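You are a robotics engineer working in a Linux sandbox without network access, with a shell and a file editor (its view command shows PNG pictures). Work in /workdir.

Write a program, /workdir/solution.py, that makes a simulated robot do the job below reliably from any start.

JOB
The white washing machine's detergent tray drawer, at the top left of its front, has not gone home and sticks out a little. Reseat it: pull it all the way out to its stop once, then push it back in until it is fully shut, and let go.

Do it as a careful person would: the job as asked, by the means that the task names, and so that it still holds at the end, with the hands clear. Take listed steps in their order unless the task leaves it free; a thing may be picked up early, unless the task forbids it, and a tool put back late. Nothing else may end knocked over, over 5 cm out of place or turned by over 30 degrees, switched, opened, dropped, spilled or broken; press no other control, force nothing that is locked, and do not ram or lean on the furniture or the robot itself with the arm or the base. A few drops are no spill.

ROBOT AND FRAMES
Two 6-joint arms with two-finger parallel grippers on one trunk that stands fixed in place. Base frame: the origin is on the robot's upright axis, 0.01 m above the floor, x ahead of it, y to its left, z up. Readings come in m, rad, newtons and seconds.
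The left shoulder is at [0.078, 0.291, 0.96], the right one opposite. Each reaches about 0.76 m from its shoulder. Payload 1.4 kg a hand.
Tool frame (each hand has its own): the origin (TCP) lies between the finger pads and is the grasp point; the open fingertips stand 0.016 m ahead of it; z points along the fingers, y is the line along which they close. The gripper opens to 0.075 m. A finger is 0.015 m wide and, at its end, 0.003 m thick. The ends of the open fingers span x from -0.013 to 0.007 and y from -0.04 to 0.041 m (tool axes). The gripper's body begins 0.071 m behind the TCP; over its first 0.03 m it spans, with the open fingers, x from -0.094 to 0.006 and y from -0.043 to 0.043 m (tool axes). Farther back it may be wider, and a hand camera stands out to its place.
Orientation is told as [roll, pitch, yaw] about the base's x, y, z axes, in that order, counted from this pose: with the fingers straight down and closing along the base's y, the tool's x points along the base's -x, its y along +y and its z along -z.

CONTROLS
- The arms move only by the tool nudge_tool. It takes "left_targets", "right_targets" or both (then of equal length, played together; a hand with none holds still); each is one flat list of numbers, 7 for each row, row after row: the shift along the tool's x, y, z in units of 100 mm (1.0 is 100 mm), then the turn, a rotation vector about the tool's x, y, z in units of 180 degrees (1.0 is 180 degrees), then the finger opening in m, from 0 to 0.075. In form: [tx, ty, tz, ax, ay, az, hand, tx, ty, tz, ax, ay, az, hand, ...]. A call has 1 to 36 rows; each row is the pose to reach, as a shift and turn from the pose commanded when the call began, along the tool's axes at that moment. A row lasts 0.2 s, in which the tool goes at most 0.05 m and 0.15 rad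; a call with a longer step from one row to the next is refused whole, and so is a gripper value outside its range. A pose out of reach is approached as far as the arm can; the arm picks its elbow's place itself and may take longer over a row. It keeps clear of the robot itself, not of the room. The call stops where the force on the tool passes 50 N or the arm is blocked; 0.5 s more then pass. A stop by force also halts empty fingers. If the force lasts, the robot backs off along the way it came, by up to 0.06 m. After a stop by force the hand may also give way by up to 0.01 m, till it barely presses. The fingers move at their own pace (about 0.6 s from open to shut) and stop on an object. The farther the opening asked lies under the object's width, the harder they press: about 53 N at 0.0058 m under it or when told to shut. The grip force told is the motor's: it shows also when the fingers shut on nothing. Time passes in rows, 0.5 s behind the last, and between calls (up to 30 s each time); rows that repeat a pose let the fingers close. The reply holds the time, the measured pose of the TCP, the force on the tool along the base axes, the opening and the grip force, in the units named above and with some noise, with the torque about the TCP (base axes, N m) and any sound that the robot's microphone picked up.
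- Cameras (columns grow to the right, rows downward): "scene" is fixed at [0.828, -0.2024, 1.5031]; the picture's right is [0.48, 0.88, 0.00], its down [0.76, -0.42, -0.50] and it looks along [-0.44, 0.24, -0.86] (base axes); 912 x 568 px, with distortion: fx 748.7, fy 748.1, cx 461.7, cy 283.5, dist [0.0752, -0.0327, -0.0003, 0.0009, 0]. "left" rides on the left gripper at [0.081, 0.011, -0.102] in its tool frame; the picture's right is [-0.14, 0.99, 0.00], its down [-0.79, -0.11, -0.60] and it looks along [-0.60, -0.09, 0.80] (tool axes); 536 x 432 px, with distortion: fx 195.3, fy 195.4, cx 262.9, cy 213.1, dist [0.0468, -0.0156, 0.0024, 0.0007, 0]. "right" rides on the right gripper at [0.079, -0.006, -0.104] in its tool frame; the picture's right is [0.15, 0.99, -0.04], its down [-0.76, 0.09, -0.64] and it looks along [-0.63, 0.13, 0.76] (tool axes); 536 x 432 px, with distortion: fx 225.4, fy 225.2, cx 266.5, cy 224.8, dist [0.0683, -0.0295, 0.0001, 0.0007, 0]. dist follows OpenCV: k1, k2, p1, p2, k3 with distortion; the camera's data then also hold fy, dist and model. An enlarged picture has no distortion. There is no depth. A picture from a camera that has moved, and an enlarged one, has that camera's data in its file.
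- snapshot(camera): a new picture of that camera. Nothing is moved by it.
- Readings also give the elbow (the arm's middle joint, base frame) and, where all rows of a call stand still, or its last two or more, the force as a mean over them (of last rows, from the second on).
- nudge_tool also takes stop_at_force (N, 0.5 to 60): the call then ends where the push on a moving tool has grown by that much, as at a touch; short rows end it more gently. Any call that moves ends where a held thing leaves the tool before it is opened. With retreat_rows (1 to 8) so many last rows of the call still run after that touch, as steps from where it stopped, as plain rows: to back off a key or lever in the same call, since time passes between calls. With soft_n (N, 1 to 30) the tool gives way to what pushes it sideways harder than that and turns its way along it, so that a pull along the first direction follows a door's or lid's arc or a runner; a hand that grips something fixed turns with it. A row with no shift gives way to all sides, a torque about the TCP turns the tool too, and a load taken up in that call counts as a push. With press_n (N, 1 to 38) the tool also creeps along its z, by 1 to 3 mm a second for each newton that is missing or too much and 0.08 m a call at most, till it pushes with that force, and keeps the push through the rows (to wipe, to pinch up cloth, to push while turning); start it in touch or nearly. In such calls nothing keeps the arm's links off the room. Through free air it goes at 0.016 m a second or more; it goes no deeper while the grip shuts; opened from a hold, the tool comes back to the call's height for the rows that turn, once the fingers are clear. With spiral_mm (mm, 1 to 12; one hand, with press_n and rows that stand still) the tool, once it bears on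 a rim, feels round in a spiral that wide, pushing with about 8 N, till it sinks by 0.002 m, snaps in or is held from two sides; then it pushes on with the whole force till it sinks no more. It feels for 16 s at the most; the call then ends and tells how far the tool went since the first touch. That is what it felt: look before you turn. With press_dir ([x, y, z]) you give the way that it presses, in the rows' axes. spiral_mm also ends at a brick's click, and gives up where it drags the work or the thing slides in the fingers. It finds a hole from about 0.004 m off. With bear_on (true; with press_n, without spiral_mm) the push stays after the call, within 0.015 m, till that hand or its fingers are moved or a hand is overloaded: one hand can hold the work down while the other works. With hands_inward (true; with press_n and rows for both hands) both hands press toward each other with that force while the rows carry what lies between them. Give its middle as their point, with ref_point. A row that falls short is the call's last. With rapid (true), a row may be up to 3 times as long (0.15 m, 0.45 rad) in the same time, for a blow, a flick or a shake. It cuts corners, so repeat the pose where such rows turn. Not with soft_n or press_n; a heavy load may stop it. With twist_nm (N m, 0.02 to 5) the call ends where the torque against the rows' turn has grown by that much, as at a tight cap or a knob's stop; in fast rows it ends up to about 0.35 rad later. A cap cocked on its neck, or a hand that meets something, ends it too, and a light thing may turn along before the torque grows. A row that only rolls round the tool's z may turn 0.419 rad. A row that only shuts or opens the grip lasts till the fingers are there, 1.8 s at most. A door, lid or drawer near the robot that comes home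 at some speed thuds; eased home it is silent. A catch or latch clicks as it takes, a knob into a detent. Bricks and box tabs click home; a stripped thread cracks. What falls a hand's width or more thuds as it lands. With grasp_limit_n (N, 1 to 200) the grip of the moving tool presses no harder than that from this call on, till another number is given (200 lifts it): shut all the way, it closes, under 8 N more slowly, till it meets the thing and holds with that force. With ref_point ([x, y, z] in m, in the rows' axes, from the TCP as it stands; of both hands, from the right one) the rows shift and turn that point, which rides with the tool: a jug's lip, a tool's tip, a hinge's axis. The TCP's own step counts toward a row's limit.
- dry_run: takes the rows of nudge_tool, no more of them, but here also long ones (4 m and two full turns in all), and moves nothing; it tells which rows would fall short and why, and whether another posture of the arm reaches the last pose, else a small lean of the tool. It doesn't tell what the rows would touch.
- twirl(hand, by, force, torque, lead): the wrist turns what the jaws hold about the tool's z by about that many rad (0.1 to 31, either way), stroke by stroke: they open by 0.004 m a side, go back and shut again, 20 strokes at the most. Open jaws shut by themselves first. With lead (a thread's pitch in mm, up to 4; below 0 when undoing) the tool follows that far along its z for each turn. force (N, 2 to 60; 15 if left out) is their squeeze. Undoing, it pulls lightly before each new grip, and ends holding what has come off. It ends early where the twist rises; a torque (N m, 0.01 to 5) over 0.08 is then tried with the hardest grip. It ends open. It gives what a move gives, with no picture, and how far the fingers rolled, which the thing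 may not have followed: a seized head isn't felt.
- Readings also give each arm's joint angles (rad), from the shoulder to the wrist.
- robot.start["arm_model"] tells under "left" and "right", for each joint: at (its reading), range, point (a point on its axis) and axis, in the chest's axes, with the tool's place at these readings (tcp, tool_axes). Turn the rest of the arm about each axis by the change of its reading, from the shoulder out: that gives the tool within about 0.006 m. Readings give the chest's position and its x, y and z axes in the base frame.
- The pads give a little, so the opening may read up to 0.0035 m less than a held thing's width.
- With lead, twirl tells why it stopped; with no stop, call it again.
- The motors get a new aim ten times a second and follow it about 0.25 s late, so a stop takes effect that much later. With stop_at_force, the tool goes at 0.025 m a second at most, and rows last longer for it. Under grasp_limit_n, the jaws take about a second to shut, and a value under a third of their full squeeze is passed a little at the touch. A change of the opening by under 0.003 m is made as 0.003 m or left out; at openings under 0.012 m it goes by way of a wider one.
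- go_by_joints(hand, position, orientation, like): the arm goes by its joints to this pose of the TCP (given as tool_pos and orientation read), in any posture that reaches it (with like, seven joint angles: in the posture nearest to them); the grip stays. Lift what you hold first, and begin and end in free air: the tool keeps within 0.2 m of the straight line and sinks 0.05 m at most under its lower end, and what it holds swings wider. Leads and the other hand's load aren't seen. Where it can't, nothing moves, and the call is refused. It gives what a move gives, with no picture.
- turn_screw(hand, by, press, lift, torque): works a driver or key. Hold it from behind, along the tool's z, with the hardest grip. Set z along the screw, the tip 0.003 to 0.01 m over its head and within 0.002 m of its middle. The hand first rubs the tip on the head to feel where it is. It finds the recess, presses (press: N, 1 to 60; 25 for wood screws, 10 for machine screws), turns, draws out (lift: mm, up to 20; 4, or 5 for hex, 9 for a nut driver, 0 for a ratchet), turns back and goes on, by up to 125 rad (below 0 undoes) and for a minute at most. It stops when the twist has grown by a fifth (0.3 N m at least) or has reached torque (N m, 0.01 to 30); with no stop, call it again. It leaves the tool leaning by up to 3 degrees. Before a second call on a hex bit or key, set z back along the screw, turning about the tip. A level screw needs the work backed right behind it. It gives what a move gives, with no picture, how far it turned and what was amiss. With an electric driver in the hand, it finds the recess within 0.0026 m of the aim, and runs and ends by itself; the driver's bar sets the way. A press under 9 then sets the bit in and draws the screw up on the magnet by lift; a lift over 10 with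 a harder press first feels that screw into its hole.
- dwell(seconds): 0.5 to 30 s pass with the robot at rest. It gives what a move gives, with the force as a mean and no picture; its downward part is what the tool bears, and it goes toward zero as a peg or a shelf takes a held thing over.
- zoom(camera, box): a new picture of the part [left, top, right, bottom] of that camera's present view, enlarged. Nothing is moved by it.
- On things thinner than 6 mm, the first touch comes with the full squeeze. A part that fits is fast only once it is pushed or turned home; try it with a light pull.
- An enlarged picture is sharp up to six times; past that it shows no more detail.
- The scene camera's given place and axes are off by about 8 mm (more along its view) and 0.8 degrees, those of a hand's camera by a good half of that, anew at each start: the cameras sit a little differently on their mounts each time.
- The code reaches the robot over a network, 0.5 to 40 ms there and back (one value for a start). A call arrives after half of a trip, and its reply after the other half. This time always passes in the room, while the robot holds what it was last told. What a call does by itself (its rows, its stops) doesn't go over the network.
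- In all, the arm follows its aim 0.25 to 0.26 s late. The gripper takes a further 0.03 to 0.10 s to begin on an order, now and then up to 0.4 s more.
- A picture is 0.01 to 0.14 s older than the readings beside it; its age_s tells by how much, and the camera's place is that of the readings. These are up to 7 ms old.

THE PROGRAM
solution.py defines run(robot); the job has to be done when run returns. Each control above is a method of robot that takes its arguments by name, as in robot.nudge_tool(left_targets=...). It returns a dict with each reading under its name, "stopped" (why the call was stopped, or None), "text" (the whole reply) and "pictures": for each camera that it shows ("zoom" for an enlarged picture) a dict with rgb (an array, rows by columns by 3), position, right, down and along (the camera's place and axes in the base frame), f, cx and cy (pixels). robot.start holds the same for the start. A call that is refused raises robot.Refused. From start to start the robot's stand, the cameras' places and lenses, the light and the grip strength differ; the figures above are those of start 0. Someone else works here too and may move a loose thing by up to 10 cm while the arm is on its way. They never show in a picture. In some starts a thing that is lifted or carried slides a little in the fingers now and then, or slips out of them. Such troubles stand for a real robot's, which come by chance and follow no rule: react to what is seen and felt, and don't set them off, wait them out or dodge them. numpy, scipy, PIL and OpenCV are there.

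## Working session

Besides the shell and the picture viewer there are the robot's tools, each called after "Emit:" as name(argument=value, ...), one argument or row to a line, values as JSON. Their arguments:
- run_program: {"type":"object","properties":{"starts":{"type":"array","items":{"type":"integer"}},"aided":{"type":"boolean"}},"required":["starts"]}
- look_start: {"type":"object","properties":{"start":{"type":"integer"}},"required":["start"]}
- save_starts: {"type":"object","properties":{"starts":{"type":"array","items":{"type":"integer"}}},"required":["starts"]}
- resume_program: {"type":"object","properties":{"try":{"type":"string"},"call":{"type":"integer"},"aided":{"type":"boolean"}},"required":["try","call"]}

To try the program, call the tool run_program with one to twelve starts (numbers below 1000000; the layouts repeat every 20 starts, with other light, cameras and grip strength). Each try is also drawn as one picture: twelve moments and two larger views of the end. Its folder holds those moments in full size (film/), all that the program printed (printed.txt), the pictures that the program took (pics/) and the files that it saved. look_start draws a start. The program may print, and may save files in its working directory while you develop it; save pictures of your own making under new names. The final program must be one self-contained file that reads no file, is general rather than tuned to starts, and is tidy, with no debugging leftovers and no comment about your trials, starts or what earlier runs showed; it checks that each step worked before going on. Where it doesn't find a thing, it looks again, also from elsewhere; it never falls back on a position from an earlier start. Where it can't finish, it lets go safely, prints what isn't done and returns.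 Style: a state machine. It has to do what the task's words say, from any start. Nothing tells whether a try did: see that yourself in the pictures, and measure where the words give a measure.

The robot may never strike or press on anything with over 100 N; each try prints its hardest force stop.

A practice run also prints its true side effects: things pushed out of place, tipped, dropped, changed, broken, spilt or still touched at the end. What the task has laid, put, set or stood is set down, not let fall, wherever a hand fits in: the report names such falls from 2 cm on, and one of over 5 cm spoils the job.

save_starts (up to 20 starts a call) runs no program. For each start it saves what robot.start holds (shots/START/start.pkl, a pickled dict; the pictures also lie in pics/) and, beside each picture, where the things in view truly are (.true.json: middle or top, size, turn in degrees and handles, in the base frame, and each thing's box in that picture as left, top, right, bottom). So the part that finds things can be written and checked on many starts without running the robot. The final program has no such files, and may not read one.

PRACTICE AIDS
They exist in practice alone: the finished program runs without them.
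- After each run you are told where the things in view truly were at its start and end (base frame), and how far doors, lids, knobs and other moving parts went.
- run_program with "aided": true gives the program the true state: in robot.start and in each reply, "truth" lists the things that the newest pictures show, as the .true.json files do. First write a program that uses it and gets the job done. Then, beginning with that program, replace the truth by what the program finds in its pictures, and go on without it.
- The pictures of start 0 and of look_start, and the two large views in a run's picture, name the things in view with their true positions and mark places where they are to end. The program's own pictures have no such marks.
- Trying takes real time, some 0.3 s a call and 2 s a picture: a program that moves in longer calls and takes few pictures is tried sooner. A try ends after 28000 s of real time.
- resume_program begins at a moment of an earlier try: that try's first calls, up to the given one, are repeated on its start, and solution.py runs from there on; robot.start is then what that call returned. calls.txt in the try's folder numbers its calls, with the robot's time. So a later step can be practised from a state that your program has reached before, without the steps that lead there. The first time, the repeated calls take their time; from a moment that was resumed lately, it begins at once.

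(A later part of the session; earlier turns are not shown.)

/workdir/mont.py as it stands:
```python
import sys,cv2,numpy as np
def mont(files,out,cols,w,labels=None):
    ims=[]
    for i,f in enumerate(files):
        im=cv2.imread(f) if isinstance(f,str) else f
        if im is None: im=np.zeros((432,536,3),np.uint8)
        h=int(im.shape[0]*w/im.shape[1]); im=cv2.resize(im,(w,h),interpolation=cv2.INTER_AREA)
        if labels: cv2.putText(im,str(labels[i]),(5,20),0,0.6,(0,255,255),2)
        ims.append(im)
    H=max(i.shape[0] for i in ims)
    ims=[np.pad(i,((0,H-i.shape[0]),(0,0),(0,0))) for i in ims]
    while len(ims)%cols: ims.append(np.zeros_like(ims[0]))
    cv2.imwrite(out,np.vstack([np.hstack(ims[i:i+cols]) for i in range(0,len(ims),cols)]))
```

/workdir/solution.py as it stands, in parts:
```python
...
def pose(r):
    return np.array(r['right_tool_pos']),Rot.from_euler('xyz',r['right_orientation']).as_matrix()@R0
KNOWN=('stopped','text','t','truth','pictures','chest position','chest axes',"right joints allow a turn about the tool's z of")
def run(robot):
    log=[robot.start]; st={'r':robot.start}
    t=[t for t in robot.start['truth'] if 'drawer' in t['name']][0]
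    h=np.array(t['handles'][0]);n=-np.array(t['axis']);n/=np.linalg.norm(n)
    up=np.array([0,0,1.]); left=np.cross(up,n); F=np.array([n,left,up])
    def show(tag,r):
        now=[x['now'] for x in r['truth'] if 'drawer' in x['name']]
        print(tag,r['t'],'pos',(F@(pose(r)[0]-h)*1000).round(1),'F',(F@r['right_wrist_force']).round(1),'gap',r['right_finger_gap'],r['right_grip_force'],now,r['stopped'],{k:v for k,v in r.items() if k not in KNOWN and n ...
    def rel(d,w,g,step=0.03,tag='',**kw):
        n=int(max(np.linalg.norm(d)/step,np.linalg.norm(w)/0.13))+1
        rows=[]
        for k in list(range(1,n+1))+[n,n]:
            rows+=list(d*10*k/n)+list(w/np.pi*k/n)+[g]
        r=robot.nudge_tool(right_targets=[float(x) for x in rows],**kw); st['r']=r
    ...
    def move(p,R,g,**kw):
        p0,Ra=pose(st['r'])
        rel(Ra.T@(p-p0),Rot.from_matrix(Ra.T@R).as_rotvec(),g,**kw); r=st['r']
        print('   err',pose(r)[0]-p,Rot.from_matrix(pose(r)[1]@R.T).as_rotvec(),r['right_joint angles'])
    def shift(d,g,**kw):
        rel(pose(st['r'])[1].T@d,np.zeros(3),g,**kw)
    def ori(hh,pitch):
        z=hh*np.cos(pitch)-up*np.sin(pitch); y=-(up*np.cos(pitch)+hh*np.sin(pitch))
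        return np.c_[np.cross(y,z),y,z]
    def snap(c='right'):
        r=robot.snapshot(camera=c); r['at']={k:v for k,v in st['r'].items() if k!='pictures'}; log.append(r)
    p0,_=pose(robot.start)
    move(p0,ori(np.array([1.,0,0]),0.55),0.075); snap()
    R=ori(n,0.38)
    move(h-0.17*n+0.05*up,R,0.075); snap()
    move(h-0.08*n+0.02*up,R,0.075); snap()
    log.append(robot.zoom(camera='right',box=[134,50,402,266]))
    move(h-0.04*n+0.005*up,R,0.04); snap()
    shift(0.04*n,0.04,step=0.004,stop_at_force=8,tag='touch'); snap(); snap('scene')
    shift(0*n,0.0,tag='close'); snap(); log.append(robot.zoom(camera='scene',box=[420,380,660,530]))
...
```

View /workdir/m.png

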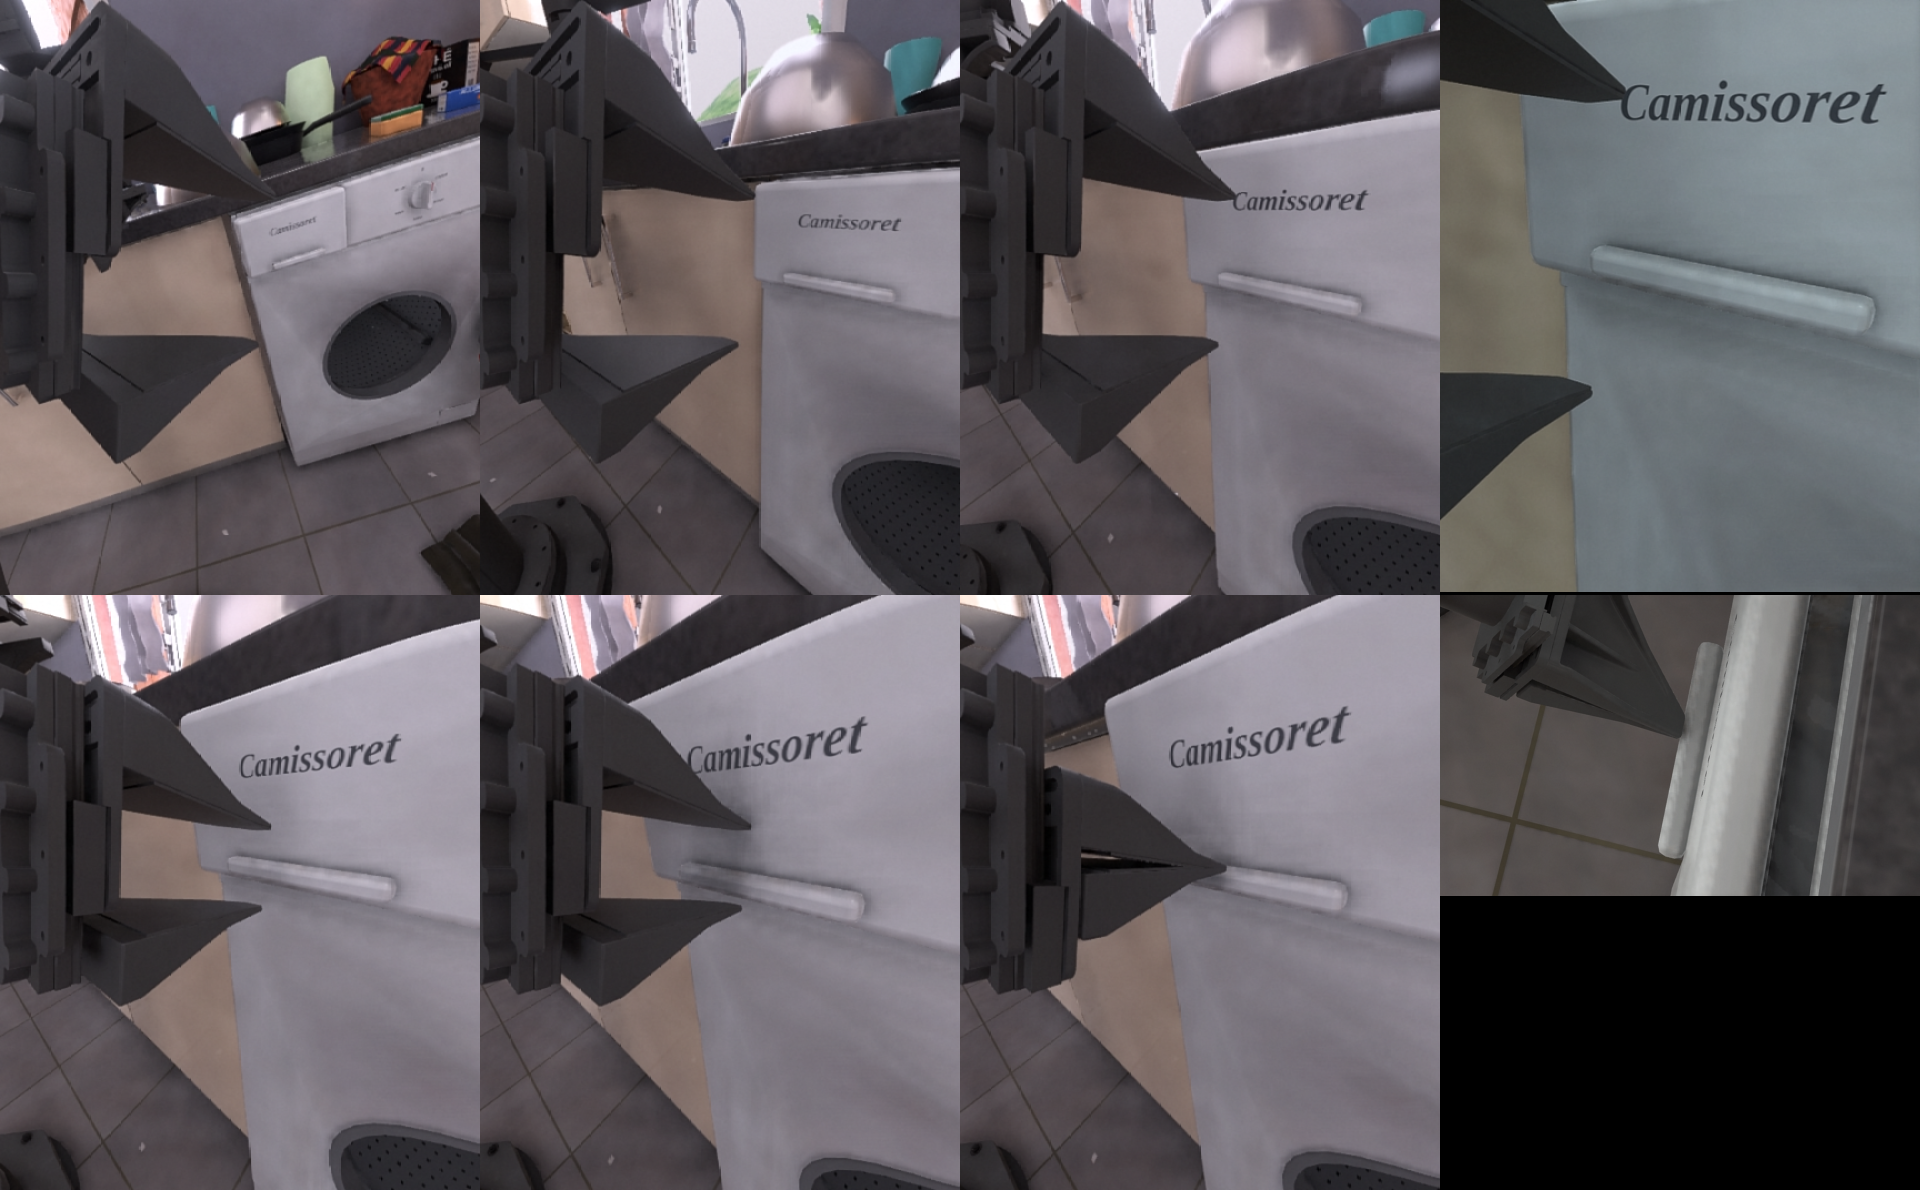

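```bash
cd /workdir; python3 - <<'E'
s=open('solution.py').read()
s=s[:s.index("    p0,_=pose(robot.start)")]
s=s.replace("r['stopped'],{k:v for k,v in r.items() if k not in KNOWN and not k.startswith(('left_','right_'))},list(r['pictures']))","(r['stopped'] or '')[:70],{k:v for k,v in r.items() if k not in KNOWN and not k.startswith(('left_','right_','stop'))})")
open('base_explore.py','w').write(s)
s+='''    def now(): return [x['now'] for x in st['r']['truth'] if 'drawer' in x['name']][0]
    p0,_=pose(robot.start)
    move(p0,ori(np.array([1.,0,0]),0.55),0.075); snap()
    th=0.40
    R=ori(n,th)
    move(h-0.17*n+0.05*up,R,0.075); snap()
    move(h-0.08*n+0.0*up,R,0.03); snap()
    move(h-0.04*n+0.0*up,R,0.03); snap()
    move(h-0.02*n+0.0*up,R,0.03); snap()
    for i in range(12):
        shift(0.002*n,0.03,tag='in')
        if now()<t['now']-0.0005: break
    snap()
    shift(0.003*n,0.02,tag='narrow'); snap()
    shift(0.001*n,0.0,tag='close'); snap()
    log.append(robot.zoom(camera='right',box=[180,150,350,290]))
    if st['r']['right_finger_gap']>0.003:
        shift(-0.17*n,0.0,step=0.0051,tag='pull',stop_at_force=18); snap()
        for i in range(12):
            shift(-0.004*n,0.0,tag='more')
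            if st['r']['right_finger_gap']<0.003: break
    pickle.dump(log,open('log.pkl','wb'))
'''
open('solution.py','w').write(s)
E
```

```text
(no output)
```

Emit:
run_program(
  starts=[0,2,7],
  aided=true,
)

```text
start 0: the program ran to its end; ended at 37 s after 33 calls; force stops 0; side effects: none; picture: runs/007_start0/film.png
truly, at the start (base frame, m): detergent drawer middle [0.713, 0.022, 0.827], slid to 0.0216 (shut 0.0, open 0.162); steel mixing bowl middle [0.717, 0.213, 1.001], turned -143.0 degrees; dish brush middle [0.678, 0.472, 0.965], turned -123.0 degrees
truly, at the end (base frame, m): detergent drawer middle [0.62, -0.079, 0.827], slid to 0.1595 (shut 0.0, open 0.162); steel mixing bowl middle [0.717, 0.213, 1.001], turned -143.0 degrees; dish brush middle [0.678, 0.472, 0.965], turned -123.0 degrees
truly, parts that move: detergent drawer slides from 0 (shut) to 162 (open) mm: 21.6 at the start, 19.8 to 161.7 on the way, 159.5 at the end; washing machine programme dial turns from 0 (shut) to 300 (open) degrees: 0 at the start, 0 to 0 on the way, 0 at the end
 3.8 pos [-335.5  129.4  148.5] F [ 2.6 -1.1  0.4] gap 0.075 0.0 [0.0216]  {}
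   err [ 0.001  0.002 -0.001] [ 0.009  0.007 -0.002] [0.836, -0.267, 0.0, 2.646, -0.059, 2.25, -1.035]
 6.3 pos [-172.5    0.1   54.6] F [-2.3  2.5  1.8] gap 0.075 0.0 [0.0216]  {}
   err [-0.002 -0.002  0.005] [-0.004 -0.011 -0.002] [0.188, 0.656, 0.0, 2.251, -0.859, 0.993, -1.859]
 8.1 pos [-79.8  -3.1   4.4] F [-3.6  1.9  2.7] gap 0.0297 0.0 [0.0216]  {}
   err [ 0.002 -0.002  0.004] [-0.003 -0.011  0.009] [0.304, 0.986, 0.0, 1.833, -0.799, 1.087, -1.803]
 9.4 pos [-39.5   0.8   0.2] F [-3.7  2.   2.4] gap 0.0297 0.1 [0.0216]  {}
   err [-0.     0.001  0.   ] [ 0.003 -0.006  0.002] [0.354, 1.073, 0.0, 1.642, -0.709, 1.136, -1.766]
 10.6 pos [-20.3  -0.1  -0.8] F [-4.4  2.   2. ] gap 0.0297 0.0 [0.0216]  {}
   err [-0.    -0.    -0.001] [ 0.     0.003 -0.002] [0.372, 1.119, 0.0, 1.531, -0.637, 1.155, -1.756]
in 11.8 pos [-17.6  -0.6  -0.7] F [-4.5  1.3  2.9] gap 0.0297 0.0 [0.0216]  {}
in 12.9 pos [-15.8  -0.8  -1.3] F [-4.1  1.8  2.2] gap 0.0297 0.1 [0.0216]  {}
in 14.0 pos [-13.9  -1.3  -0.6] F [-3.7  1.9  1.7] gap 0.0297 0.0 [0.0216]  {}
in 15.1 pos [-11.9  -1.3  -0.9] F [-4.5  0.8  2.2] gap 0.0297 0.0 [0.0216]  {}
in 16.3 pos [-10.2  -0.4  -1.5] F [-5.1  0.7  2.2] gap 0.0297 0.0 [0.0216]  {}
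in 17.4 pos [-8.5 -0.8 -1. ] F [-5.1  2.3  3. ] gap 0.0297 0.1 [0.0215]  {}
in 18.5 pos [-8.2 -1.3 -2.3] F [-6.2  1.9  3.6] gap 0.0297 0.0 [0.0213]  {}
in 19.6 pos [-6.1 -1.8 -2.7] F [-5.8  1.7  2.1] gap 0.0294 0.2 [0.0208]  {}
narrow 20.8 pos [-4.3 -0.6 -8.3] F [-5.5  1.7  2.2] gap 0.0196 0.1 [0.0206]  {}
close 22.2 pos [-4.1 -0.6 -9.7] F [-7.5  2.5  2.9] gap 0.0154 53.0 [0.0198]  {}
pull 29.4 pos [-148.2   -2.2  -11.3] F [-0.3  0.7  0.2] gap 0.0151 52.7 [0.1617] stopped in row 33 (right hand): the force on the tool changed by as mu {}
more 30.6 pos [-148.8   -2.7  -10.8] F [ 6.7 -2.3  0.4] gap 0.0151 52.7 [0.1617]  {}
more 31.7 pos [-149.1   -2.8  -10.5] F [11.1 -4.9  0.3] gap 0.0151 53.2 [0.1617]  {}
more 32.8 pos [-149.4   -2.8  -10.3] F [17.3 -7.  -1.4] gap 0.0151 53.1 [0.1617]  {}
more 34.0 pos [-151.2   -1.8  -12. ] F [18.9 -7.4 -4.1] gap 0.0151 52.7 [0.1617]  {}
more 35.1 pos [-153.5   -1.7  -11.9] F [20.4 -7.4 -4.4] gap 0.014 53.2 [0.1617]  {}
more 36.2 pos [-155.9   -1.5  -11.5] F [21.4 -7.2 -3.7] gap 0.0132 53.0 [0.1617]  {}
more 36.9 pos [-177.4   -4.4  -11.7] F [ 2.   0.8 -0.9] gap 0.0 40.7 [0.1595] stopped in row 2 (right hand): the held thing left the tool; the comma {}

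start 2: the program ran to its end; ended at 14 s after 17 calls; force stops 0; side effects: the hand isn't clear of washer drawer; picture: runs/007_start2/film.png
truly, at the start (base frame, m): detergent drawer middle [0.57, 0.067, 0.823], slid to 0.0212 (shut 0.0, open 0.159); steel mixing bowl middle [0.58, 0.26, 0.994], turned -106.0 degrees; dish brush middle [0.568, 0.51, 0.959], turned -123.0 degrees
truly, at the end (base frame, m): detergent drawer middle [0.577, 0.072, 0.823], slid to 0.0128 (shut 0.0, open 0.159); steel mixing bowl middle [0.58, 0.26, 0.994], turned -106.0 degrees; dish brush middle [0.568, 0.51, 0.959], turned -123.0 degrees
truly, parts that move: detergent drawer slides from 0 (shut) to 159 (open) mm: 21.2 at the start, 12.8 to 21.2 on the way, 12.8 at the end; washing machine programme dial turns from 0 (shut) to 300 (open) degrees: 0 at the start, 0 to 0 on the way, 0 at the end
 3.8 pos [-242.3  -27.5  110.3] F [ 2.8  0.  -0.6] gap 0.0749 0.1 [0.0212]  {}
   err [ 0.001 -0.    -0.001] [ 0.002  0.003 -0.007] [0.855, 0.017, 0.0, 2.632, -0.319, 2.272, -1.019]
 6.0 pos [-171.8    1.7   52.3] F [-1.   1.3  3.5] gap 0.0749 0.0 [0.0212]  {}
   err [-0.002  0.     0.002] [-0.002 -0.002  0.009] [0.623, 0.545, 0.0, 2.786, -1.358, 1.452, -1.623]
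 7.8 pos [-79.2  -2.1   5.9] F [-2.3 -0.2  2.9] gap 0.0302 0.0 [0.0212]  {}
   err [ 0.002 -0.001  0.006] [ 0.009 -0.014  0.002] [0.648, 0.857, 0.0, 2.36, -1.262, 1.48, -1.611]
 9.1 pos [-39.6  -0.   -2. ] F [-2.7 -0.8  3.2] gap 0.0302 0.0 [0.0212]  {}
   err [ 0.     0.    -0.002] [-0.005 -0.001 -0.002] [0.665, 0.913, 0.0, 2.175, -1.112, 1.501, -1.606]
 10.3 pos [-22.9   0.3  -0.6] F [-6.4 -0.8  3.7] gap 0.0302 0.1 [0.016]  {}
   err [-0.002 -0.002 -0.001] [-0.008  0.002 -0.005] [0.67, 0.925, 0.0, 2.098, -1.045, 1.51, -1.6]
in 11.5 pos [-21.6   0.4  -0.4] F [-5.3  0.3  3.8] gap 0.0302 0.2 [0.0147]  {}
narrow 12.7 pos [-17.6   0.3  -0.3] F [-5.4 -0.1  4.4] gap 0.0202 0.1 [0.0128]  {}
close 14.1 pos [-13.8   0.2   0.7] F [-0.3 -0.   0.9] gap 0.0 37.0 [0.0128]  {}

start 7: the program ran to its end; ended at 41 s after 36 calls; force stops 1, the hardest at 50 N; side effects: washer drawer is still touched; picture: runs/007_start7/film.png
truly, at the start (base frame, m): detergent drawer middle [0.752, -0.003, 0.735], slid to 0.0191 (shut 0.0, open 0.143); dish brush middle [0.698, 0.345, 0.857], turned -152.0 degrees; steel mixing bowl middle [0.792, 0.174, 0.889], turned -94.0 degrees
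truly, at the end (base frame, m): detergent drawer middle [0.672, -0.097, 0.735], slid to 0.1429 (shut 0.0, open 0.143); dish brush middle [0.698, 0.345, 0.857], turned -152.0 degrees; steel mixing bowl middle [0.792, 0.174, 0.889], turned -94.0 degrees
truly, parts that move: detergent drawer slides from 0 (shut) to 143 (open) mm: 19.1 at the start, 13.9 to 142.9 on the way, 142.9 at the end; washing machine programme dial turns from 0 (shut) to 300 (open) degrees: 0 at the start, 0 to 0 on the way, 0 at the end; washing machine power key slides from 0 (shut) to 3 (open) mm: -0 at the start, -0 to -0 on the way, -0 at the end; right sink cupboard door turns from 0 (shut) to 88 (open) degrees: 0 at the start, 0 to 0 on the way, 0 at the end
 [-0.001  0.005  0.009] [ 0.    -0.019  0.006] [0.105, 1.042, 0.0, 1.936, -0.895, 0.88, -1.93]
 8.6 pos [-81.4  -2.2   1. ] F [-3.   2.9  4. ] gap 0.0304 0.0 [0.0191]  {}
   err [ 0.001 -0.003  0.001] [ 0.001 -0.007  0.009] [0.216, 1.361, 0.0, 1.443, -0.75, 0.974, -1.864]
 10.0 pos [-39.4  -0.2   0. ] F [-5.8  2.8  3.3] gap 0.0304 0.1 [0.0191]  {}
   err [0. 0. 0.] [ 0.001  0.006 -0.004] [0.272, 1.447, 0.0, 1.211, -0.616, 1.033, -1.82]
 11.2 pos [-20.1  -0.1   0.2] F [-4.8  2.6  4. ] gap 0.0305 0.1 [0.0191]  {}
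   err [-0. -0.  0.] [ 0.003  0.    -0.001] [0.291, 1.504, 0.0, 1.077, -0.548, 1.049, -1.813]
in 12.4 pos [-18.1  -0.7   0.2] F [-5.9  3.2  3.2] gap 0.0304 0.1 [0.019]  {}
in 13.5 pos [-15.9  -1.2   0.2] F [-7.2  2.8  3.8] gap 0.0304 0.1 [0.019]  {}
in 14.7 pos [-13.9  -1.2   0.1] F [-5.8  2.4  3.7] gap 0.0304 0.0 [0.019]  {}
in 15.8 pos [-11.7  -1.4   0.1] F [-5.4  3.1  3.1] gap 0.0304 0.1 [0.019]  {}
in 17.0 pos [-10.   -1.4   0.1] F [-7.   3.   4.1] gap 0.0304 0.1 [0.019]  {}
in 18.1 pos [-8.6 -1.6  0. ] F [-8.3  4.1  5.4] gap 0.0305 0.1 [0.0179]  {}
narrow 19.3 pos [-3.8 -2.3  4.4] F [-7.5  3.1  4.6] gap 0.0206 0.6 [0.0149]  {}
close 20.8 pos [-1.8 -2.5  6.8] F [-7.9  4.   4.7] gap 0.0139 54.1 [0.0139]  {}
pull 27.3 pos [-133.    -4.4    6.1] F [ 2.2 -1.3 -0.3] gap 0.0136 53.6 [0.1429] stopped in row 30 (right hand): the force on the tool changed by as mu {}
more 28.5 pos [-133.5   -5.     6.1] F [ 6.  -2.5 -0.2] gap 0.0138 54.1 [0.1429]  {}
more 29.7 pos [-133.7   -5.     6.4] F [11.8 -6.3 -1.4] gap 0.0138 54.1 [0.1429]  {}
more 30.8 pos [-134.2   -5.1    6.4] F [16.9 -8.8 -5. ] gap 0.0136 54.2 [0.1429]  {}
more 32.0 pos [-135.6   -4.     5.1] F [ 21.3 -11.1  -7.6] gap 0.0136 53.9 [0.1429]  {}
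more 33.1 pos [-136.1   -4.     5. ] F [ 24.6 -13.5  -9.8] gap 0.0136 54.3 [0.1429]  {}
more 34.3 pos [-136.5   -4.4    5.2] F [ 30.7 -16.9 -13.8] gap 0.0136 53.7 [0.1429]  {}
more 35.4 pos [-136.8   -4.5    5.3] F [ 36.4 -18.4 -15.6] gap 0.0136 53.6 [0.1429]  {}
more 36.4 pos [-133.9   -4.7    5.4] F [ 2.2 -0.7  0. ] gap 0.0138 53.8 [0.1429] stopped in row 3 (right hand): the force on the tool passed its limit  {}
more 37.6 pos [-134.1   -4.6    6.3] F [ 9.6 -3.9 -0.7] gap 0.0138 54.1 [0.1429]  {}
more 38.7 pos [-134.4   -4.8    6.5] F [14.9 -7.5 -5. ] gap 0.0136 54.1 [0.1429]  {}
more 39.9 pos [-135.    -4.4    6. ] F [ 20.6 -10.1  -5.7] gap 0.0136 54.0 [0.1429]  {}
more 41.0 pos [-136.2   -3.7    4.9] F [ 24.4 -11.6  -8.3] gap 0.0136 54.8 [0.1429]  {}
```

```bash
cd /workdir; python3 - <<'E'
s=open('base_explore.py').read()
s=s.replace("""    t=[t for t in robot.start['truth'] if 'drawer' in t['name']][0]
    h=np.array(t['handles'][0]);n=-np.array(t['axis']);n/=np.linalg.norm(n)
    up=np.array([0,0,1.]); left=np.cross(up,n); F=np.array([n,left,up])
""","    up=np.array([0,0,1.])\n")
s=s.replace("        show(tag,r)\n","        if r['stopped'] or 'reach' in r['text']: print(r['text'][-500:-150])\n")
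s=s.replace("        print('   err'","        0 and print('   err'")
s+='''    P=np.array([0.36,-0.26,0.93]); R=ori(np.array([np.cos(.45),np.sin(.45),0]),0.55)
    move(P,R,0.03); snap()
    log.append(robot.zoom(camera='right',box=[134,10,402,226]))
    move(P+[0.05,0.0,-0.08],R,0.03); snap()
    t=[t for l in log for t in l.get('truth',[]) if 'drawer' in t['name']][0]
    h=np.array(t['handles'][0]);n=-np.array(t['axis']);n/=np.linalg.norm(n)
    R=ori(n,0.40)
    move(h-0.18*n+0.05*up,R,0.03); snap()
    move(h-0.11*n+0.0*up,R,0.03); snap()
    move(h-0.06*n+0.0*up,R,0.03); snap()
    move(h-0.04*n+0.0*up,R,0.03); snap()
    log.append(robot.zoom(camera='right',box=[134,80,402,296]))
    pickle.dump((t,log),open('data.pkl','wb'))
'''
open('solution.py','w').write(s)
E
python3 -c "import cv2,scipy,numpy;print(cv2.__version__,scipy.__version__,numpy.__version__,hasattr(cv2,'createLineSegmentDetector'))"
```

```text
4.12.0 1.16.1 2.3.5 True
```

Emit:
run_program(
  starts=[0,1,2,3,4,5,6,7,8,9,10,11],
  aided=true,
)

```text
start 0: the program ran to its end; ended at 13 s after 14 calls; force stops 0; side effects: none; picture: runs/008_start0/film.png
truly, at the start (base frame, m): detergent drawer middle [0.713, 0.022, 0.827], slid to 0.0216 (shut 0.0, open 0.162); steel mixing bowl middle [0.717, 0.213, 1.001], turned -143.0 degrees; dish brush middle [0.678, 0.472, 0.965], turned -123.0 degrees
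truly, at the end (base frame, m): detergent drawer middle [0.713, 0.022, 0.827], slid to 0.0216 (shut 0.0, open 0.162); steel mixing bowl middle [0.717, 0.213, 1.001], turned -143.0 degrees; dish brush middle [0.678, 0.472, 0.965], turned -123.0 degrees
truly, parts that move: detergent drawer slides from 0 (shut) to 162 (open) mm: 21.6 at the start, 21.6 to 21.6 on the way, 21.6 at the end

start 1: the program ran to its end; ended at 13 s after 14 calls; force stops 0; side effects: none; picture: runs/008_start1/film.png
truly, at the start (base frame, m): detergent drawer middle [0.714, -0.064, 0.733], slid to 0.019 (shut 0.0, open 0.143); dish brush middle [0.704, 0.347, 0.855], turned -124.0 degrees
truly, at the end (base frame, m): detergent drawer middle [0.714, -0.064, 0.733], slid to 0.019 (shut 0.0, open 0.143); washing machine programme dial middle [0.848, -0.25, 0.738], turned to -0.0 degrees (shut 0.0, open 300.0); steel mixing bowl middle [0.787, 0.121, 0.886], turned -128.0 degrees; sponge middle [0.969, -0.214, 0.851]; dish brush middle [0.704, 0.347, 0.855], turned -124.0 degrees; right sink cupboard door middle [0.497, 0.193, 0.444], turned to 0.0 degrees (shut 0.0, open 88.0)
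truly, parts that move: detergent drawer slides from 0 (shut) to 143 (open) mm: 19 at the start, 19 to 19 on the way, 19 at the end; washing machine programme dial turns from 0 (shut) to 300 (open) degrees: -0 at the start, -0 to -0 on the way, -0 at the end; right sink cupboard door turns from 0 (shut) to 88 (open) degrees: 0 at the start, 0 to 0 on the way, 0 at the end

start 2: the program ran to its end; ended at 13 s after 14 calls; force stops 0; side effects: none; picture: runs/008_start2/film.png
truly, at the start (base frame, m): detergent drawer middle [0.57, 0.067, 0.823], slid to 0.0212 (shut 0.0, open 0.159); steel mixing bowl middle [0.58, 0.26, 0.994], turned -106.0 degrees; dish brush middle [0.568, 0.51, 0.959], turned -123.0 degrees
truly, at the end (base frame, m): detergent drawer middle [0.57, 0.067, 0.823], slid to 0.0212 (shut 0.0, open 0.159); steel mixing bowl middle [0.58, 0.26, 0.994], turned -106.0 degrees; dish brush middle [0.568, 0.51, 0.959], turned -123.0 degrees
truly, parts that move: detergent drawer slides from 0 (shut) to 159 (open) mm: 21.2 at the start, 21.2 to 21.2 on the way, 21.2 at the end; washing machine programme dial turns from 0 (shut) to 300 (open) degrees: 0 at the start, 0 to 0 on the way, 0 at the end

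start 3: the program ran to its end; ended at 12 s after 14 calls; force stops 0; side effects: none; picture: runs/008_start3/film.png
truly, at the start (base frame, m): detergent drawer middle [0.714, -0.006, 0.727], slid to 0.0188 (shut 0.0, open 0.141); dish brush middle [0.645, 0.335, 0.848], turned -148.0 degrees
truly, at the end (base frame, m): detergent drawer middle [0.714, -0.006, 0.727], slid to 0.0188 (shut 0.0, open 0.141); steel mixing bowl middle [0.759, 0.228, 0.879], turned -102.0 degrees; dish brush middle [0.645, 0.335, 0.848], turned -148.0 degrees; right sink cupboard door middle [0.48, 0.233, 0.441], turned to 0.0 degrees (shut 0.0, open 88.0)
truly, parts that move: detergent drawer slides from 0 (shut) to 141 (open) mm: 18.8 at the start, 18.8 to 18.8 on the way, 18.8 at the end; washing machine programme dial turns from 0 (shut) to 300 (open) degrees: -0 at the start, -0 to -0 on the way, -0 at the end; right sink cupboard door turns from 0 (shut) to 88 (open) degrees: 0 at the start, 0 to 0 on the way, 0 at the end

start 4: the program crashed; ended at 6 s after 5 calls; force stops 0; side effects: none; picture: runs/008_start4/film.png
truly, at the start (base frame, m): 
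truly, at the end (base frame, m): 
Traceback (most recent call last):
  File "solution.py", line 36, in run
    t=[t for l in log for t in l.get('truth',[]) if 'drawer' in t['name']][0]
      ~~~~~~~~~~~~~~~~~~~~~~~~~~~~~~~~~~~~~~~~~~~~~~~~~~~~~~~~~~~~~~~~~~~~^^^
IndexError: list index out of range

start 5: the program crashed; ended at 6 s after 5 calls; force stops 0; side effects: none; picture: runs/008_start5/film.png
truly, at the start (base frame, m): 
truly, at the end (base frame, m): 
Traceback (most recent call last):
  File "solution.py", line 36, in run
    t=[t for l in log for t in l.get('truth',[]) if 'drawer' in t['name']][0]
      ~~~~~~~~~~~~~~~~~~~~~~~~~~~~~~~~~~~~~~~~~~~~~~~~~~~~~~~~~~~~~~~~~~~~^^^
IndexError: list index out of range

start 6: the program ran to its end; ended at 13 s after 14 calls; force stops 0; side effects: none; picture: runs/008_start6/film.png
truly, at the start (base frame, m): detergent drawer middle [0.696, 0.066, 0.816], slid to 0.021 (shut 0.0, open 0.158); dish brush middle [0.628, 0.503, 0.95], turned -123.0 degrees
truly, at the end (base frame, m): 
truly, parts that move: detergent drawer slides from 0 (shut) to 158 (open) mm: 21 at the start, 21 to 21 on the way, 21 at the end

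start 7: the program ran to its end; ended at 13 s after 14 calls; force stops 0; side effects: none; picture: runs/008_start7/film.png
truly, at the start (base frame, m): detergent drawer middle [0.752, -0.003, 0.735], slid to 0.0191 (shut 0.0, open 0.143); dish brush middle [0.698, 0.345, 0.857], turned -152.0 degrees; steel mixing bowl middle [0.792, 0.174, 0.889], turned -94.0 degrees
truly, at the end (base frame, m): detergent drawer middle [0.752, -0.003, 0.735], slid to 0.0191 (shut 0.0, open 0.143); steel mixing bowl middle [0.792, 0.174, 0.889], turned -94.0 degrees; dish brush middle [0.698, 0.345, 0.857], turned -152.0 degrees; right sink cupboard door middle [0.516, 0.239, 0.446], turned to 0.0 degrees (shut 0.0, open 88.0)
truly, parts that move: detergent drawer slides from 0 (shut) to 143 (open) mm: 19.1 at the start, 19.1 to 19.1 on the way, 19.1 at the end; washing machine programme dial turns from 0 (shut) to 300 (open) degrees: 0 at the start, 0 to 0 on the way, 0 at the end; right sink cupboard door turns from 0 (shut) to 88 (open) degrees: 0 at the start, 0 to 0 on the way, 0 at the end

start 8: the program ran to its end; ended at 12 s after 14 calls; force stops 0; side effects: none; picture: runs/008_start8/film.png
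truly, at the start (base frame, m): detergent drawer middle [0.682, -0.012, 0.809], slid to 0.0207 (shut 0.0, open 0.156); dish brush middle [0.662, 0.379, 0.942], turned -131.0 degrees
truly, at the end (base frame, m): 
truly, parts that move: detergent drawer slides from 0 (shut) to 156 (open) mm: 20.7 at the start, 20.7 to 20.7 on the way, 20.7 at the end; washing machine programme dial turns from 0 (shut) to 300 (open) degrees: 0 at the start, 0 to 0 on the way, 0 at the end; washing machine power key slides from 0 (shut) to 3 (open) mm: -0 at the start, -0 to -0 on the way, -0 at the end

start 9: the program ran to its end; ended at 12 s after 14 calls; force stops 0; side effects: none; picture: runs/008_start9/film.png
truly, at the start (base frame, m): detergent drawer middle [0.72, -0.024, 0.815], slid to 0.0212 (shut 0.0, open 0.159)
truly, at the end (base frame, m): detergent drawer middle [0.72, -0.024, 0.815], slid to 0.0212 (shut 0.0, open 0.159); steel mixing bowl middle [0.774, 0.221, 0.987], turned -124.0 degrees
truly, parts that move: detergent drawer slides from 0 (shut) to 159 (open) mm: 21.2 at the start, 21.2 to 21.2 on the way, 21.2 at the end

start 10: the program ran to its end; ended at 12 s after 14 calls; force stops 0; side effects: none; picture: runs/008_start10/film.png
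truly, at the start (base frame, m): detergent drawer middle [0.674, 0.032, 0.832], slid to 0.0214 (shut 0.0, open 0.161); dish brush middle [0.634, 0.503, 0.97], turned -118.0 degrees
truly, at the end (base frame, m): detergent drawer middle [0.674, 0.032, 0.832], slid to 0.0214 (shut 0.0, open 0.161); dish brush middle [0.634, 0.503, 0.97], turned -118.0 degrees; steel mixing bowl middle [0.709, 0.25, 1.005], turned -105.0 degrees; sponge middle [0.951, -0.077, 0.966]
truly, parts that move: detergent drawer slides from 0 (shut) to 161 (open) mm: 21.4 at the start, 21.4 to 21.4 on the way, 21.4 at the end; washing machine programme dial turns from 0 (shut) to 300 (open) degrees: 0 at the start, 0 to 0 on the way, 0 at the end

start 11: the program ran to its end; ended at 12 s after 14 calls; force stops 0; side effects: none; picture: runs/008_start11/film.png
truly, at the start (base frame, m): detergent drawer middle [0.733, -0.08, 0.8], slid to 0.0207 (shut 0.0, open 0.155)
truly, at the end (base frame, m): detergent drawer middle [0.733, -0.08, 0.8], slid to 0.0207 (shut 0.0, open 0.155); washing machine programme dial middle [0.859, -0.296, 0.805], turned to 0.0 degrees (shut 0.0, open 300.0); steel mixing bowl middle [0.804, 0.115, 0.967], turned -131.0 degrees; sponge middle [0.996, -0.239, 0.929]
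truly, parts that move: detergent drawer slides from 0 (shut) to 155 (open) mm: 20.7 at the start, 20.7 to 20.7 on the way, 20.7 at the end; washing machine programme dial turns from 0 (shut) to 300 (open) degrees: 0 at the start, 0 to 0 on the way, 0 at the end
```

Emit:
run_program(
  starts=[12,13,14,15,16,17,18,19,22,27,36,42],
  aided=true,
)

```text
start 12: the program ran to its end; ended at 13 s after 14 calls; force stops 0; side effects: none; picture: runs/009_start12/film.png
truly, at the start (base frame, m): detergent drawer middle [0.706, -0.073, 0.738], slid to 0.0192 (shut 0.0, open 0.144)
truly, at the end (base frame, m): detergent drawer middle [0.706, -0.073, 0.738], slid to 0.0192 (shut 0.0, open 0.144); steel mixing bowl middle [0.755, 0.075, 0.894], turned -174.0 degrees; sponge middle [0.966, -0.277, 0.859]; dish brush middle [0.695, 0.292, 0.862], turned -153.0 degrees
truly, parts that move: detergent drawer slides from 0 (shut) to 144 (open) mm: 19.2 at the start, 19.2 to 19.2 on the way, 19.2 at the end

start 13: the program ran to its end; ended at 13 s after 14 calls; force stops 0; side effects: none; picture: runs/009_start13/film.png
truly, at the start (base frame, m): detergent drawer middle [0.677, 0.006, 0.826], slid to 0.0211 (shut 0.0, open 0.158); dish brush middle [0.644, 0.412, 0.961], turned -133.0 degrees
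truly, at the end (base frame, m): 
truly, parts that move: detergent drawer slides from 0 (shut) to 158 (open) mm: 21.1 at the start, 21.1 to 21.1 on the way, 21.1 at the end; washing machine programme dial turns from 0 (shut) to 300 (open) degrees: 0 at the start, 0 to 0 on the way, 0 at the end

start 14: the program ran to its end; ended at 13 s after 14 calls; force stops 0; side effects: none; picture: runs/009_start14/film.png
truly, at the start (base frame, m): detergent drawer middle [0.655, 0.051, 0.836], slid to 0.0213 (shut 0.0, open 0.16); dish brush middle [0.573, 0.441, 0.973], turned -127.0 degrees
truly, at the end (base frame, m): detergent drawer middle [0.655, 0.051, 0.836], slid to 0.0213 (shut 0.0, open 0.16); washing machine programme dial middle [0.814, -0.151, 0.842], turned to 0.0 degrees (shut 0.0, open 300.0); dish brush middle [0.573, 0.441, 0.973], turned -127.0 degrees; steel mixing bowl middle [0.71, 0.269, 1.008], turned -151.0 degrees; sponge middle [0.939, -0.098, 0.969]
truly, parts that move: detergent drawer slides from 0 (shut) to 160 (open) mm: 21.3 at the start, 21.3 to 21.3 on the way, 21.3 at the end; washing machine programme dial turns from 0 (shut) to 300 (open) degrees: 0 at the start, 0 to 0 on the way, 0 at the end

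start 15: the program ran to its end; ended at 12 s after 14 calls; force stops 0; side effects: none; picture: runs/009_start15/film.png
truly, at the start (base frame, m): detergent drawer middle [0.684, -0.036, 0.741], slid to 0.0193 (shut 0.0, open 0.145); dish brush middle [0.639, 0.36, 0.864], turned -140.0 degrees; steel mixing bowl middle [0.728, 0.184, 0.897], turned -136.0 degrees
truly, at the end (base frame, m): detergent drawer middle [0.684, -0.036, 0.741], slid to 0.0193 (shut 0.0, open 0.145); steel mixing bowl middle [0.728, 0.184, 0.897], turned -136.0 degrees; dish brush middle [0.639, 0.36, 0.864], turned -140.0 degrees; right sink cupboard door middle [0.46, 0.221, 0.448], turned to 0.0 degrees (shut 0.0, open 88.0)
truly, parts that move: detergent drawer slides from 0 (shut) to 145 (open) mm: 19.3 at the start, 19.3 to 19.3 on the way, 19.3 at the end; right sink cupboard door turns from 0 (shut) to 88 (open) degrees: 0 at the start, 0 to 0 on the way, 0 at the end

start 16: the program ran to its end; ended at 12 s after 14 calls; force stops 0; side effects: none; picture: runs/009_start16/film.png
truly, at the start (base frame, m): detergent drawer middle [0.694, -0.096, 0.739], slid to 0.0191 (shut 0.0, open 0.144)
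truly, at the end (base frame, m): detergent drawer middle [0.694, -0.096, 0.739], slid to 0.0191 (shut 0.0, open 0.144); washing machine programme dial middle [0.805, -0.299, 0.744], turned to -0.0 degrees (shut 0.0, open 300.0); sponge middle [0.919, -0.229, 0.858]; steel mixing bowl middle [0.8, 0.064, 0.893], turned 163.0 degrees; right sink cupboard door middle [0.508, 0.188, 0.448], turned to 0.0 degrees (shut 0.0, open 88.0)
truly, parts that move: detergent drawer slides from 0 (shut) to 144 (open) mm: 19.1 at the start, 19.1 to 19.1 on the way, 19.1 at the end; washing machine programme dial turns from 0 (shut) to 300 (open) degrees: -0 at the start, -0 to -0 on the way, -0 at the end; right sink cupboard door turns from 0 (shut) to 88 (open) degrees: 0 at the start, 0 to 0 on the way, 0 at the end

start 17: the program ran to its end; ended at 12 s after 14 calls; force stops 0; side effects: none; picture: runs/009_start17/film.png
truly, at the start (base frame, m): detergent drawer middle [0.651, 0.015, 0.801], slid to 0.0207 (shut 0.0, open 0.155); dish brush middle [0.605, 0.382, 0.933], turned -114.0 degrees; sugar jar middle [0.79, 0.494, 0.964], turned -89.0 degrees; washing machine programme dial middle [0.795, -0.188, 0.806], turned to 0.0 degrees (shut 0.0, open 300.0); kitchen tap lever middle [0.726, 0.727, 0.989], turned to -0.0 degrees (shut 0.0, open 40.0); steel mixing bowl middle [0.724, 0.225, 0.967], turned -92.0 degrees
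truly, at the end (base frame, m): detergent drawer middle [0.651, 0.015, 0.801], slid to 0.0207 (shut 0.0, open 0.155); dish brush middle [0.605, 0.382, 0.933], turned -114.0 degrees; steel mixing bowl middle [0.724, 0.225, 0.967], turned -92.0 degrees; sponge middle [0.944, -0.174, 0.929]; kitchen tap lever middle [0.726, 0.727, 0.989], turned to -0.0 degrees (shut 0.0, open 40.0)
truly, parts that move: detergent drawer slides from 0 (shut) to 155 (open) mm: 20.7 at the start, 20.7 to 20.7 on the way, 20.7 at the end; washing machine programme dial turns from 0 (shut) to 300 (open) degrees: 0 at the start, 0 to 0 on the way, 0 at the end; kitchen tap lever turns from 0 (shut) to 40 (open) degrees: -0 at the start, -0 to -0 on the way, -0 at the end

start 18: the program ran to its end; ended at 12 s after 14 calls; force stops 0; side effects: none; picture: runs/009_start18/film.png
truly, at the start (base frame, m): detergent drawer middle [0.649, 0.046, 0.802], slid to 0.0209 (shut 0.0, open 0.156); dish brush middle [0.638, 0.485, 0.936], turned -128.0 degrees; kitchen tap lever middle [0.695, 0.767, 0.993], turned to -0.0 degrees (shut 0.0, open 40.0); steel mixing bowl middle [0.69, 0.205, 0.971], turned -161.0 degrees
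truly, at the end (base frame, m): detergent drawer middle [0.649, 0.046, 0.802], slid to 0.0209 (shut 0.0, open 0.156); dish brush middle [0.638, 0.485, 0.936], turned -128.0 degrees; steel mixing bowl middle [0.69, 0.205, 0.971], turned -161.0 degrees; sponge middle [0.96, -0.133, 0.932]; kitchen tap lever middle [0.695, 0.767, 0.993], turned to -0.0 degrees (shut 0.0, open 40.0)
truly, parts that move: detergent drawer slides from 0 (shut) to 156 (open) mm: 20.9 at the start, 20.9 to 20.9 on the way, 20.9 at the end; kitchen tap lever turns from 0 (shut) to 40 (open) degrees: -0 at the start, -0 to -0 on the way, -0 at the end; washing machine programme dial turns from 0 (shut) to 300 (open) degrees: 0 at the start, 0 to 0 on the way, 0 at the end

start 19: the program ran to its end; ended at 12 s after 14 calls; force stops 0; side effects: none; picture: runs/009_start19/film.png
truly, at the start (base frame, m): detergent drawer middle [0.7, -0.013, 0.744], slid to 0.0193 (shut 0.0, open 0.145); steel mixing bowl middle [0.72, 0.142, 0.9], turned -127.0 degrees
truly, at the end (base frame, m): detergent drawer middle [0.7, -0.013, 0.744], slid to 0.0193 (shut 0.0, open 0.145); steel mixing bowl middle [0.72, 0.142, 0.9], turned -127.0 degrees
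truly, parts that move: detergent drawer slides from 0 (shut) to 145 (open) mm: 19.3 at the start, 19.3 to 19.3 on the way, 19.3 at the end; washing machine programme dial turns from 0 (shut) to 300 (open) degrees: -0 at the start, -0 to -0 on the way, -0 at the end

start 22: the program ran to its end; ended at 12 s after 14 calls; force stops 0; side effects: none; picture: runs/009_start22/film.png
truly, at the start (base frame, m): detergent drawer middle [0.57, 0.067, 0.823], slid to 0.0212 (shut 0.0, open 0.159); dish brush middle [0.568, 0.51, 0.959], turned -123.0 degrees; washing machine programme dial middle [0.71, -0.147, 0.829], turned to 0.0 degrees (shut 0.0, open 300.0); steel mixing bowl middle [0.58, 0.26, 0.994], turned -106.0 degrees; washing machine power key middle [0.826, -0.264, 0.801], slid to -0.0 (shut 0.0, open 0.003)
truly, at the end (base frame, m): detergent drawer middle [0.57, 0.067, 0.823], slid to 0.0212 (shut 0.0, open 0.159); washing machine programme dial middle [0.71, -0.147, 0.829], turned to 0.0 degrees (shut 0.0, open 300.0); dish brush middle [0.568, 0.51, 0.959], turned -123.0 degrees; steel mixing bowl middle [0.58, 0.26, 0.994], turned -106.0 degrees; washing machine power key middle [0.826, -0.264, 0.801], slid to -0.0 (shut 0.0, open 0.003)
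truly, parts that move: detergent drawer slides from 0 (shut) to 159 (open) mm: 21.2 at the start, 21.2 to 21.2 on the way, 21.2 at the end; washing machine programme dial turns from 0 (shut) to 300 (open) degrees: 0 at the start, 0 to 0 on the way, 0 at the end; washing machine power key slides from 0 (shut) to 3 (open) mm: -0 at the start, -0 to -0 on the way, -0 at the end

start 27: the program ran to its end; ended at 13 s after 14 calls; force stops 0; side effects: none; picture: runs/009_start27/film.png
truly, at the start (base frame, m): detergent drawer middle [0.752, -0.003, 0.735], slid to 0.0191 (shut 0.0, open 0.143); dish brush middle [0.698, 0.345, 0.857], turned -152.0 degrees; kitchen tap spout middle [0.681, 0.662, 1.141], turned to 0.0 degrees (shut 0.0, open 60.0); kitchen tap lever middle [0.77, 0.658, 0.91], turned to 0.0 degrees (shut 0.0, open 40.0)
truly, at the end (base frame, m): detergent drawer middle [0.752, -0.003, 0.735], slid to 0.0191 (shut 0.0, open 0.143); washing machine programme dial middle [0.9, -0.179, 0.741], turned to -0.0 degrees (shut 0.0, open 300.0); steel mixing bowl middle [0.792, 0.174, 0.889], turned -94.0 degrees; sponge middle [0.991, -0.081, 0.854]; dish brush middle [0.698, 0.345, 0.857], turned -152.0 degrees; washing machine power key middle [1.016, -0.271, 0.716], slid to -0.0 (shut 0.0, open 0.003); washing machine start key middle [1.046, -0.297, 0.716], slid to -0.0 (shut 0.0, open 0.003); kitchen tap spout middle [0.681, 0.662, 1.141], turned to 0.0 degrees (shut 0.0, open 60.0); right sink cupboard door middle [0.516, 0.239, 0.446], turned to 0.0 degrees (shut 0.0, open 88.0); kitchen tap lever middle [0.77, 0.658, 0.91], turned to 0.0 degrees (shut 0.0, open 40.0)
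truly, parts that move: detergent drawer slides from 0 (shut) to 143 (open) mm: 19.1 at the start, 19.1 to 19.1 on the way, 19.1 at the end; kitchen tap spout turns from 0 (shut) to 60 (open) degrees: 0 at the start, 0 to 0 on the way, 0 at the end; kitchen tap lever turns from 0 (shut) to 40 (open) degrees: 0 at the start, 0 to 0 on the way, 0 at the end; washing machine programme dial turns from 0 (shut) to 300 (open) degrees: -0 at the start, -0 to -0 on the way, -0 at the end; washing machine power key slides from 0 (shut) to 3 (open) mm: -0 at the start, -0 to -0 on the way, -0 at the end; washing machine start key slides from 0 (shut) to 3 (open) mm: -0 at the start, -0 to -0 on the way, -0 at the end; right sink cupboard door turns from 0 (shut) to 88 (open) degrees: 0 at the start, 0 to 0 on the way, 0 at the end

start 36: the program ran to its end; ended at 12 s after 14 calls; force stops 0; side effects: none; picture: runs/009_start36/film.png
truly, at the start (base frame, m): detergent drawer middle [0.694, -0.096, 0.739], slid to 0.0191 (shut 0.0, open 0.144)
truly, at the end (base frame, m): detergent drawer middle [0.694, -0.096, 0.739], slid to 0.0191 (shut 0.0, open 0.144); washing machine programme dial middle [0.805, -0.299, 0.744], turned to -0.0 degrees (shut 0.0, open 300.0); sponge middle [0.919, -0.229, 0.858]; steel mixing bowl middle [0.8, 0.064, 0.893], turned 163.0 degrees; right sink cupboard door middle [0.508, 0.188, 0.448], turned to 0.0 degrees (shut 0.0, open 88.0)
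truly, parts that move: detergent drawer slides from 0 (shut) to 144 (open) mm: 19.1 at the start, 19.1 to 19.1 on the way, 19.1 at the end; washing machine programme dial turns from 0 (shut) to 300 (open) degrees: -0 at the start, -0 to -0 on the way, -0 at the end; right sink cupboard door turns from 0 (shut) to 88 (open) degrees: 0 at the start, 0 to 0 on the way, 0 at the end

start 42: the program ran to its end; ended at 12 s after 14 calls; force stops 0; side effects: none; picture: runs/009_start42/film.png
truly, at the start (base frame, m): detergent drawer middle [0.57, 0.067, 0.823], slid to 0.0212 (shut 0.0, open 0.159); dish brush middle [0.568, 0.51, 0.959], turned -123.0 degrees; steel mixing bowl middle [0.58, 0.26, 0.994], turned -106.0 degrees; washing machine programme dial middle [0.71, -0.147, 0.829], turned to 0.0 degrees (shut 0.0, open 300.0)
truly, at the end (base frame, m): detergent drawer middle [0.57, 0.067, 0.823], slid to 0.0212 (shut 0.0, open 0.159); washing machine programme dial middle [0.71, -0.147, 0.829], turned to 0.0 degrees (shut 0.0, open 300.0); dish brush middle [0.568, 0.51, 0.959], turned -123.0 degrees; steel mixing bowl middle [0.58, 0.26, 0.994], turned -106.0 degrees
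truly, parts that move: detergent drawer slides from 0 (shut) to 159 (open) mm: 21.2 at the start, 21.2 to 21.2 on the way, 21.2 at the end; washing machine programme dial turns from 0 (shut) to 300 (open) degrees: 0 at the start, 0 to 0 on the way, 0 at the end
```

```bash
cd /workdir; python3 -c "
from mont import *
import glob
d=sorted(glob.glob('runs/00[89]_start*'),key=lambda s:int(s.split('start')[1]))
lab=[s.split('start')[1] for s in d]
def g(n): 
    o=[cv2.imread(x+'/pics/'+n) for x in d]
    return [cv2.rotate(i,cv2.ROTATE_90_CLOCKWISE) if i is not None else np.zeros((536,432,3),np.uint8) for i in o]
mont(g('002_right.png'),'m.png',8,250,lab)
mont(g('013_right.png'),'m2.png',8,250,lab)"
```

```text
[ WARN:0@0.368] global loadsave.cpp:275 findDecoder imread_('runs/008_start4/pics/013_right.png'): can't open/read file: check file path/integrity
[ WARN:0@0.368] global loadsave.cpp:275 findDecoder imread_('runs/008_start5/pics/013_right.png'): can't open/read file: check file path/integrity
[ WARN:0@0.384] global loadsave.cpp:275 findDecoder imread_('runs/008_start8/pics/013_right.png'): can't open/read file: check file path/integrity
[ WARN:0@0.384] global loadsave.cpp:275 findDecoder imread_('runs/008_start9/pics/013_right.png'): can't open/read file: check file path/integrity
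[ WARN:0@0.392] global loadsave.cpp:275 findDecoder imread_('runs/008_start11/pics/013_right.png'): can't open/read file: check file path/integrity
[ WARN:0@0.400] global loadsave.cpp:275 findDecoder imread_('runs/009_start13/pics/013_right.png'): can't open/read file: check file path/integrity
[ WARN:0@0.407] global loadsave.cpp:275 findDecoder imread_('runs/009_start15/pics/013_right.png'): can't open/read file: check file path/integrity
[ WARN:0@0.407] global loadsave.cpp:275 findDecoder imread_('runs/009_start16/pics/013_right.png'): can't open/read file: check file path/integrity
[ WARN:0@0.407] global loadsave.cpp:275 findDecoder imread_('runs/009_start17/pics/013_right.png'): can't open/read file: check file path/integrity
[ WARN:0@0.416] global loadsave.cpp:275 findDecoder imread_('runs/009_start19/pics/013_right.png'): can't open/read file: check file path/integrity
[ WARN:0@0.433] global loadsave.cpp:275 findDecoder imread_('runs/009_start36/pics/013_right.png'): can't open/read file: check file path/integrity
[ WARN:0@0.433] global loadsave.cpp:275 findDecoder imread_('runs/009_start42/pics/013_right.png'): can't open/read file: check file path/integrity
```

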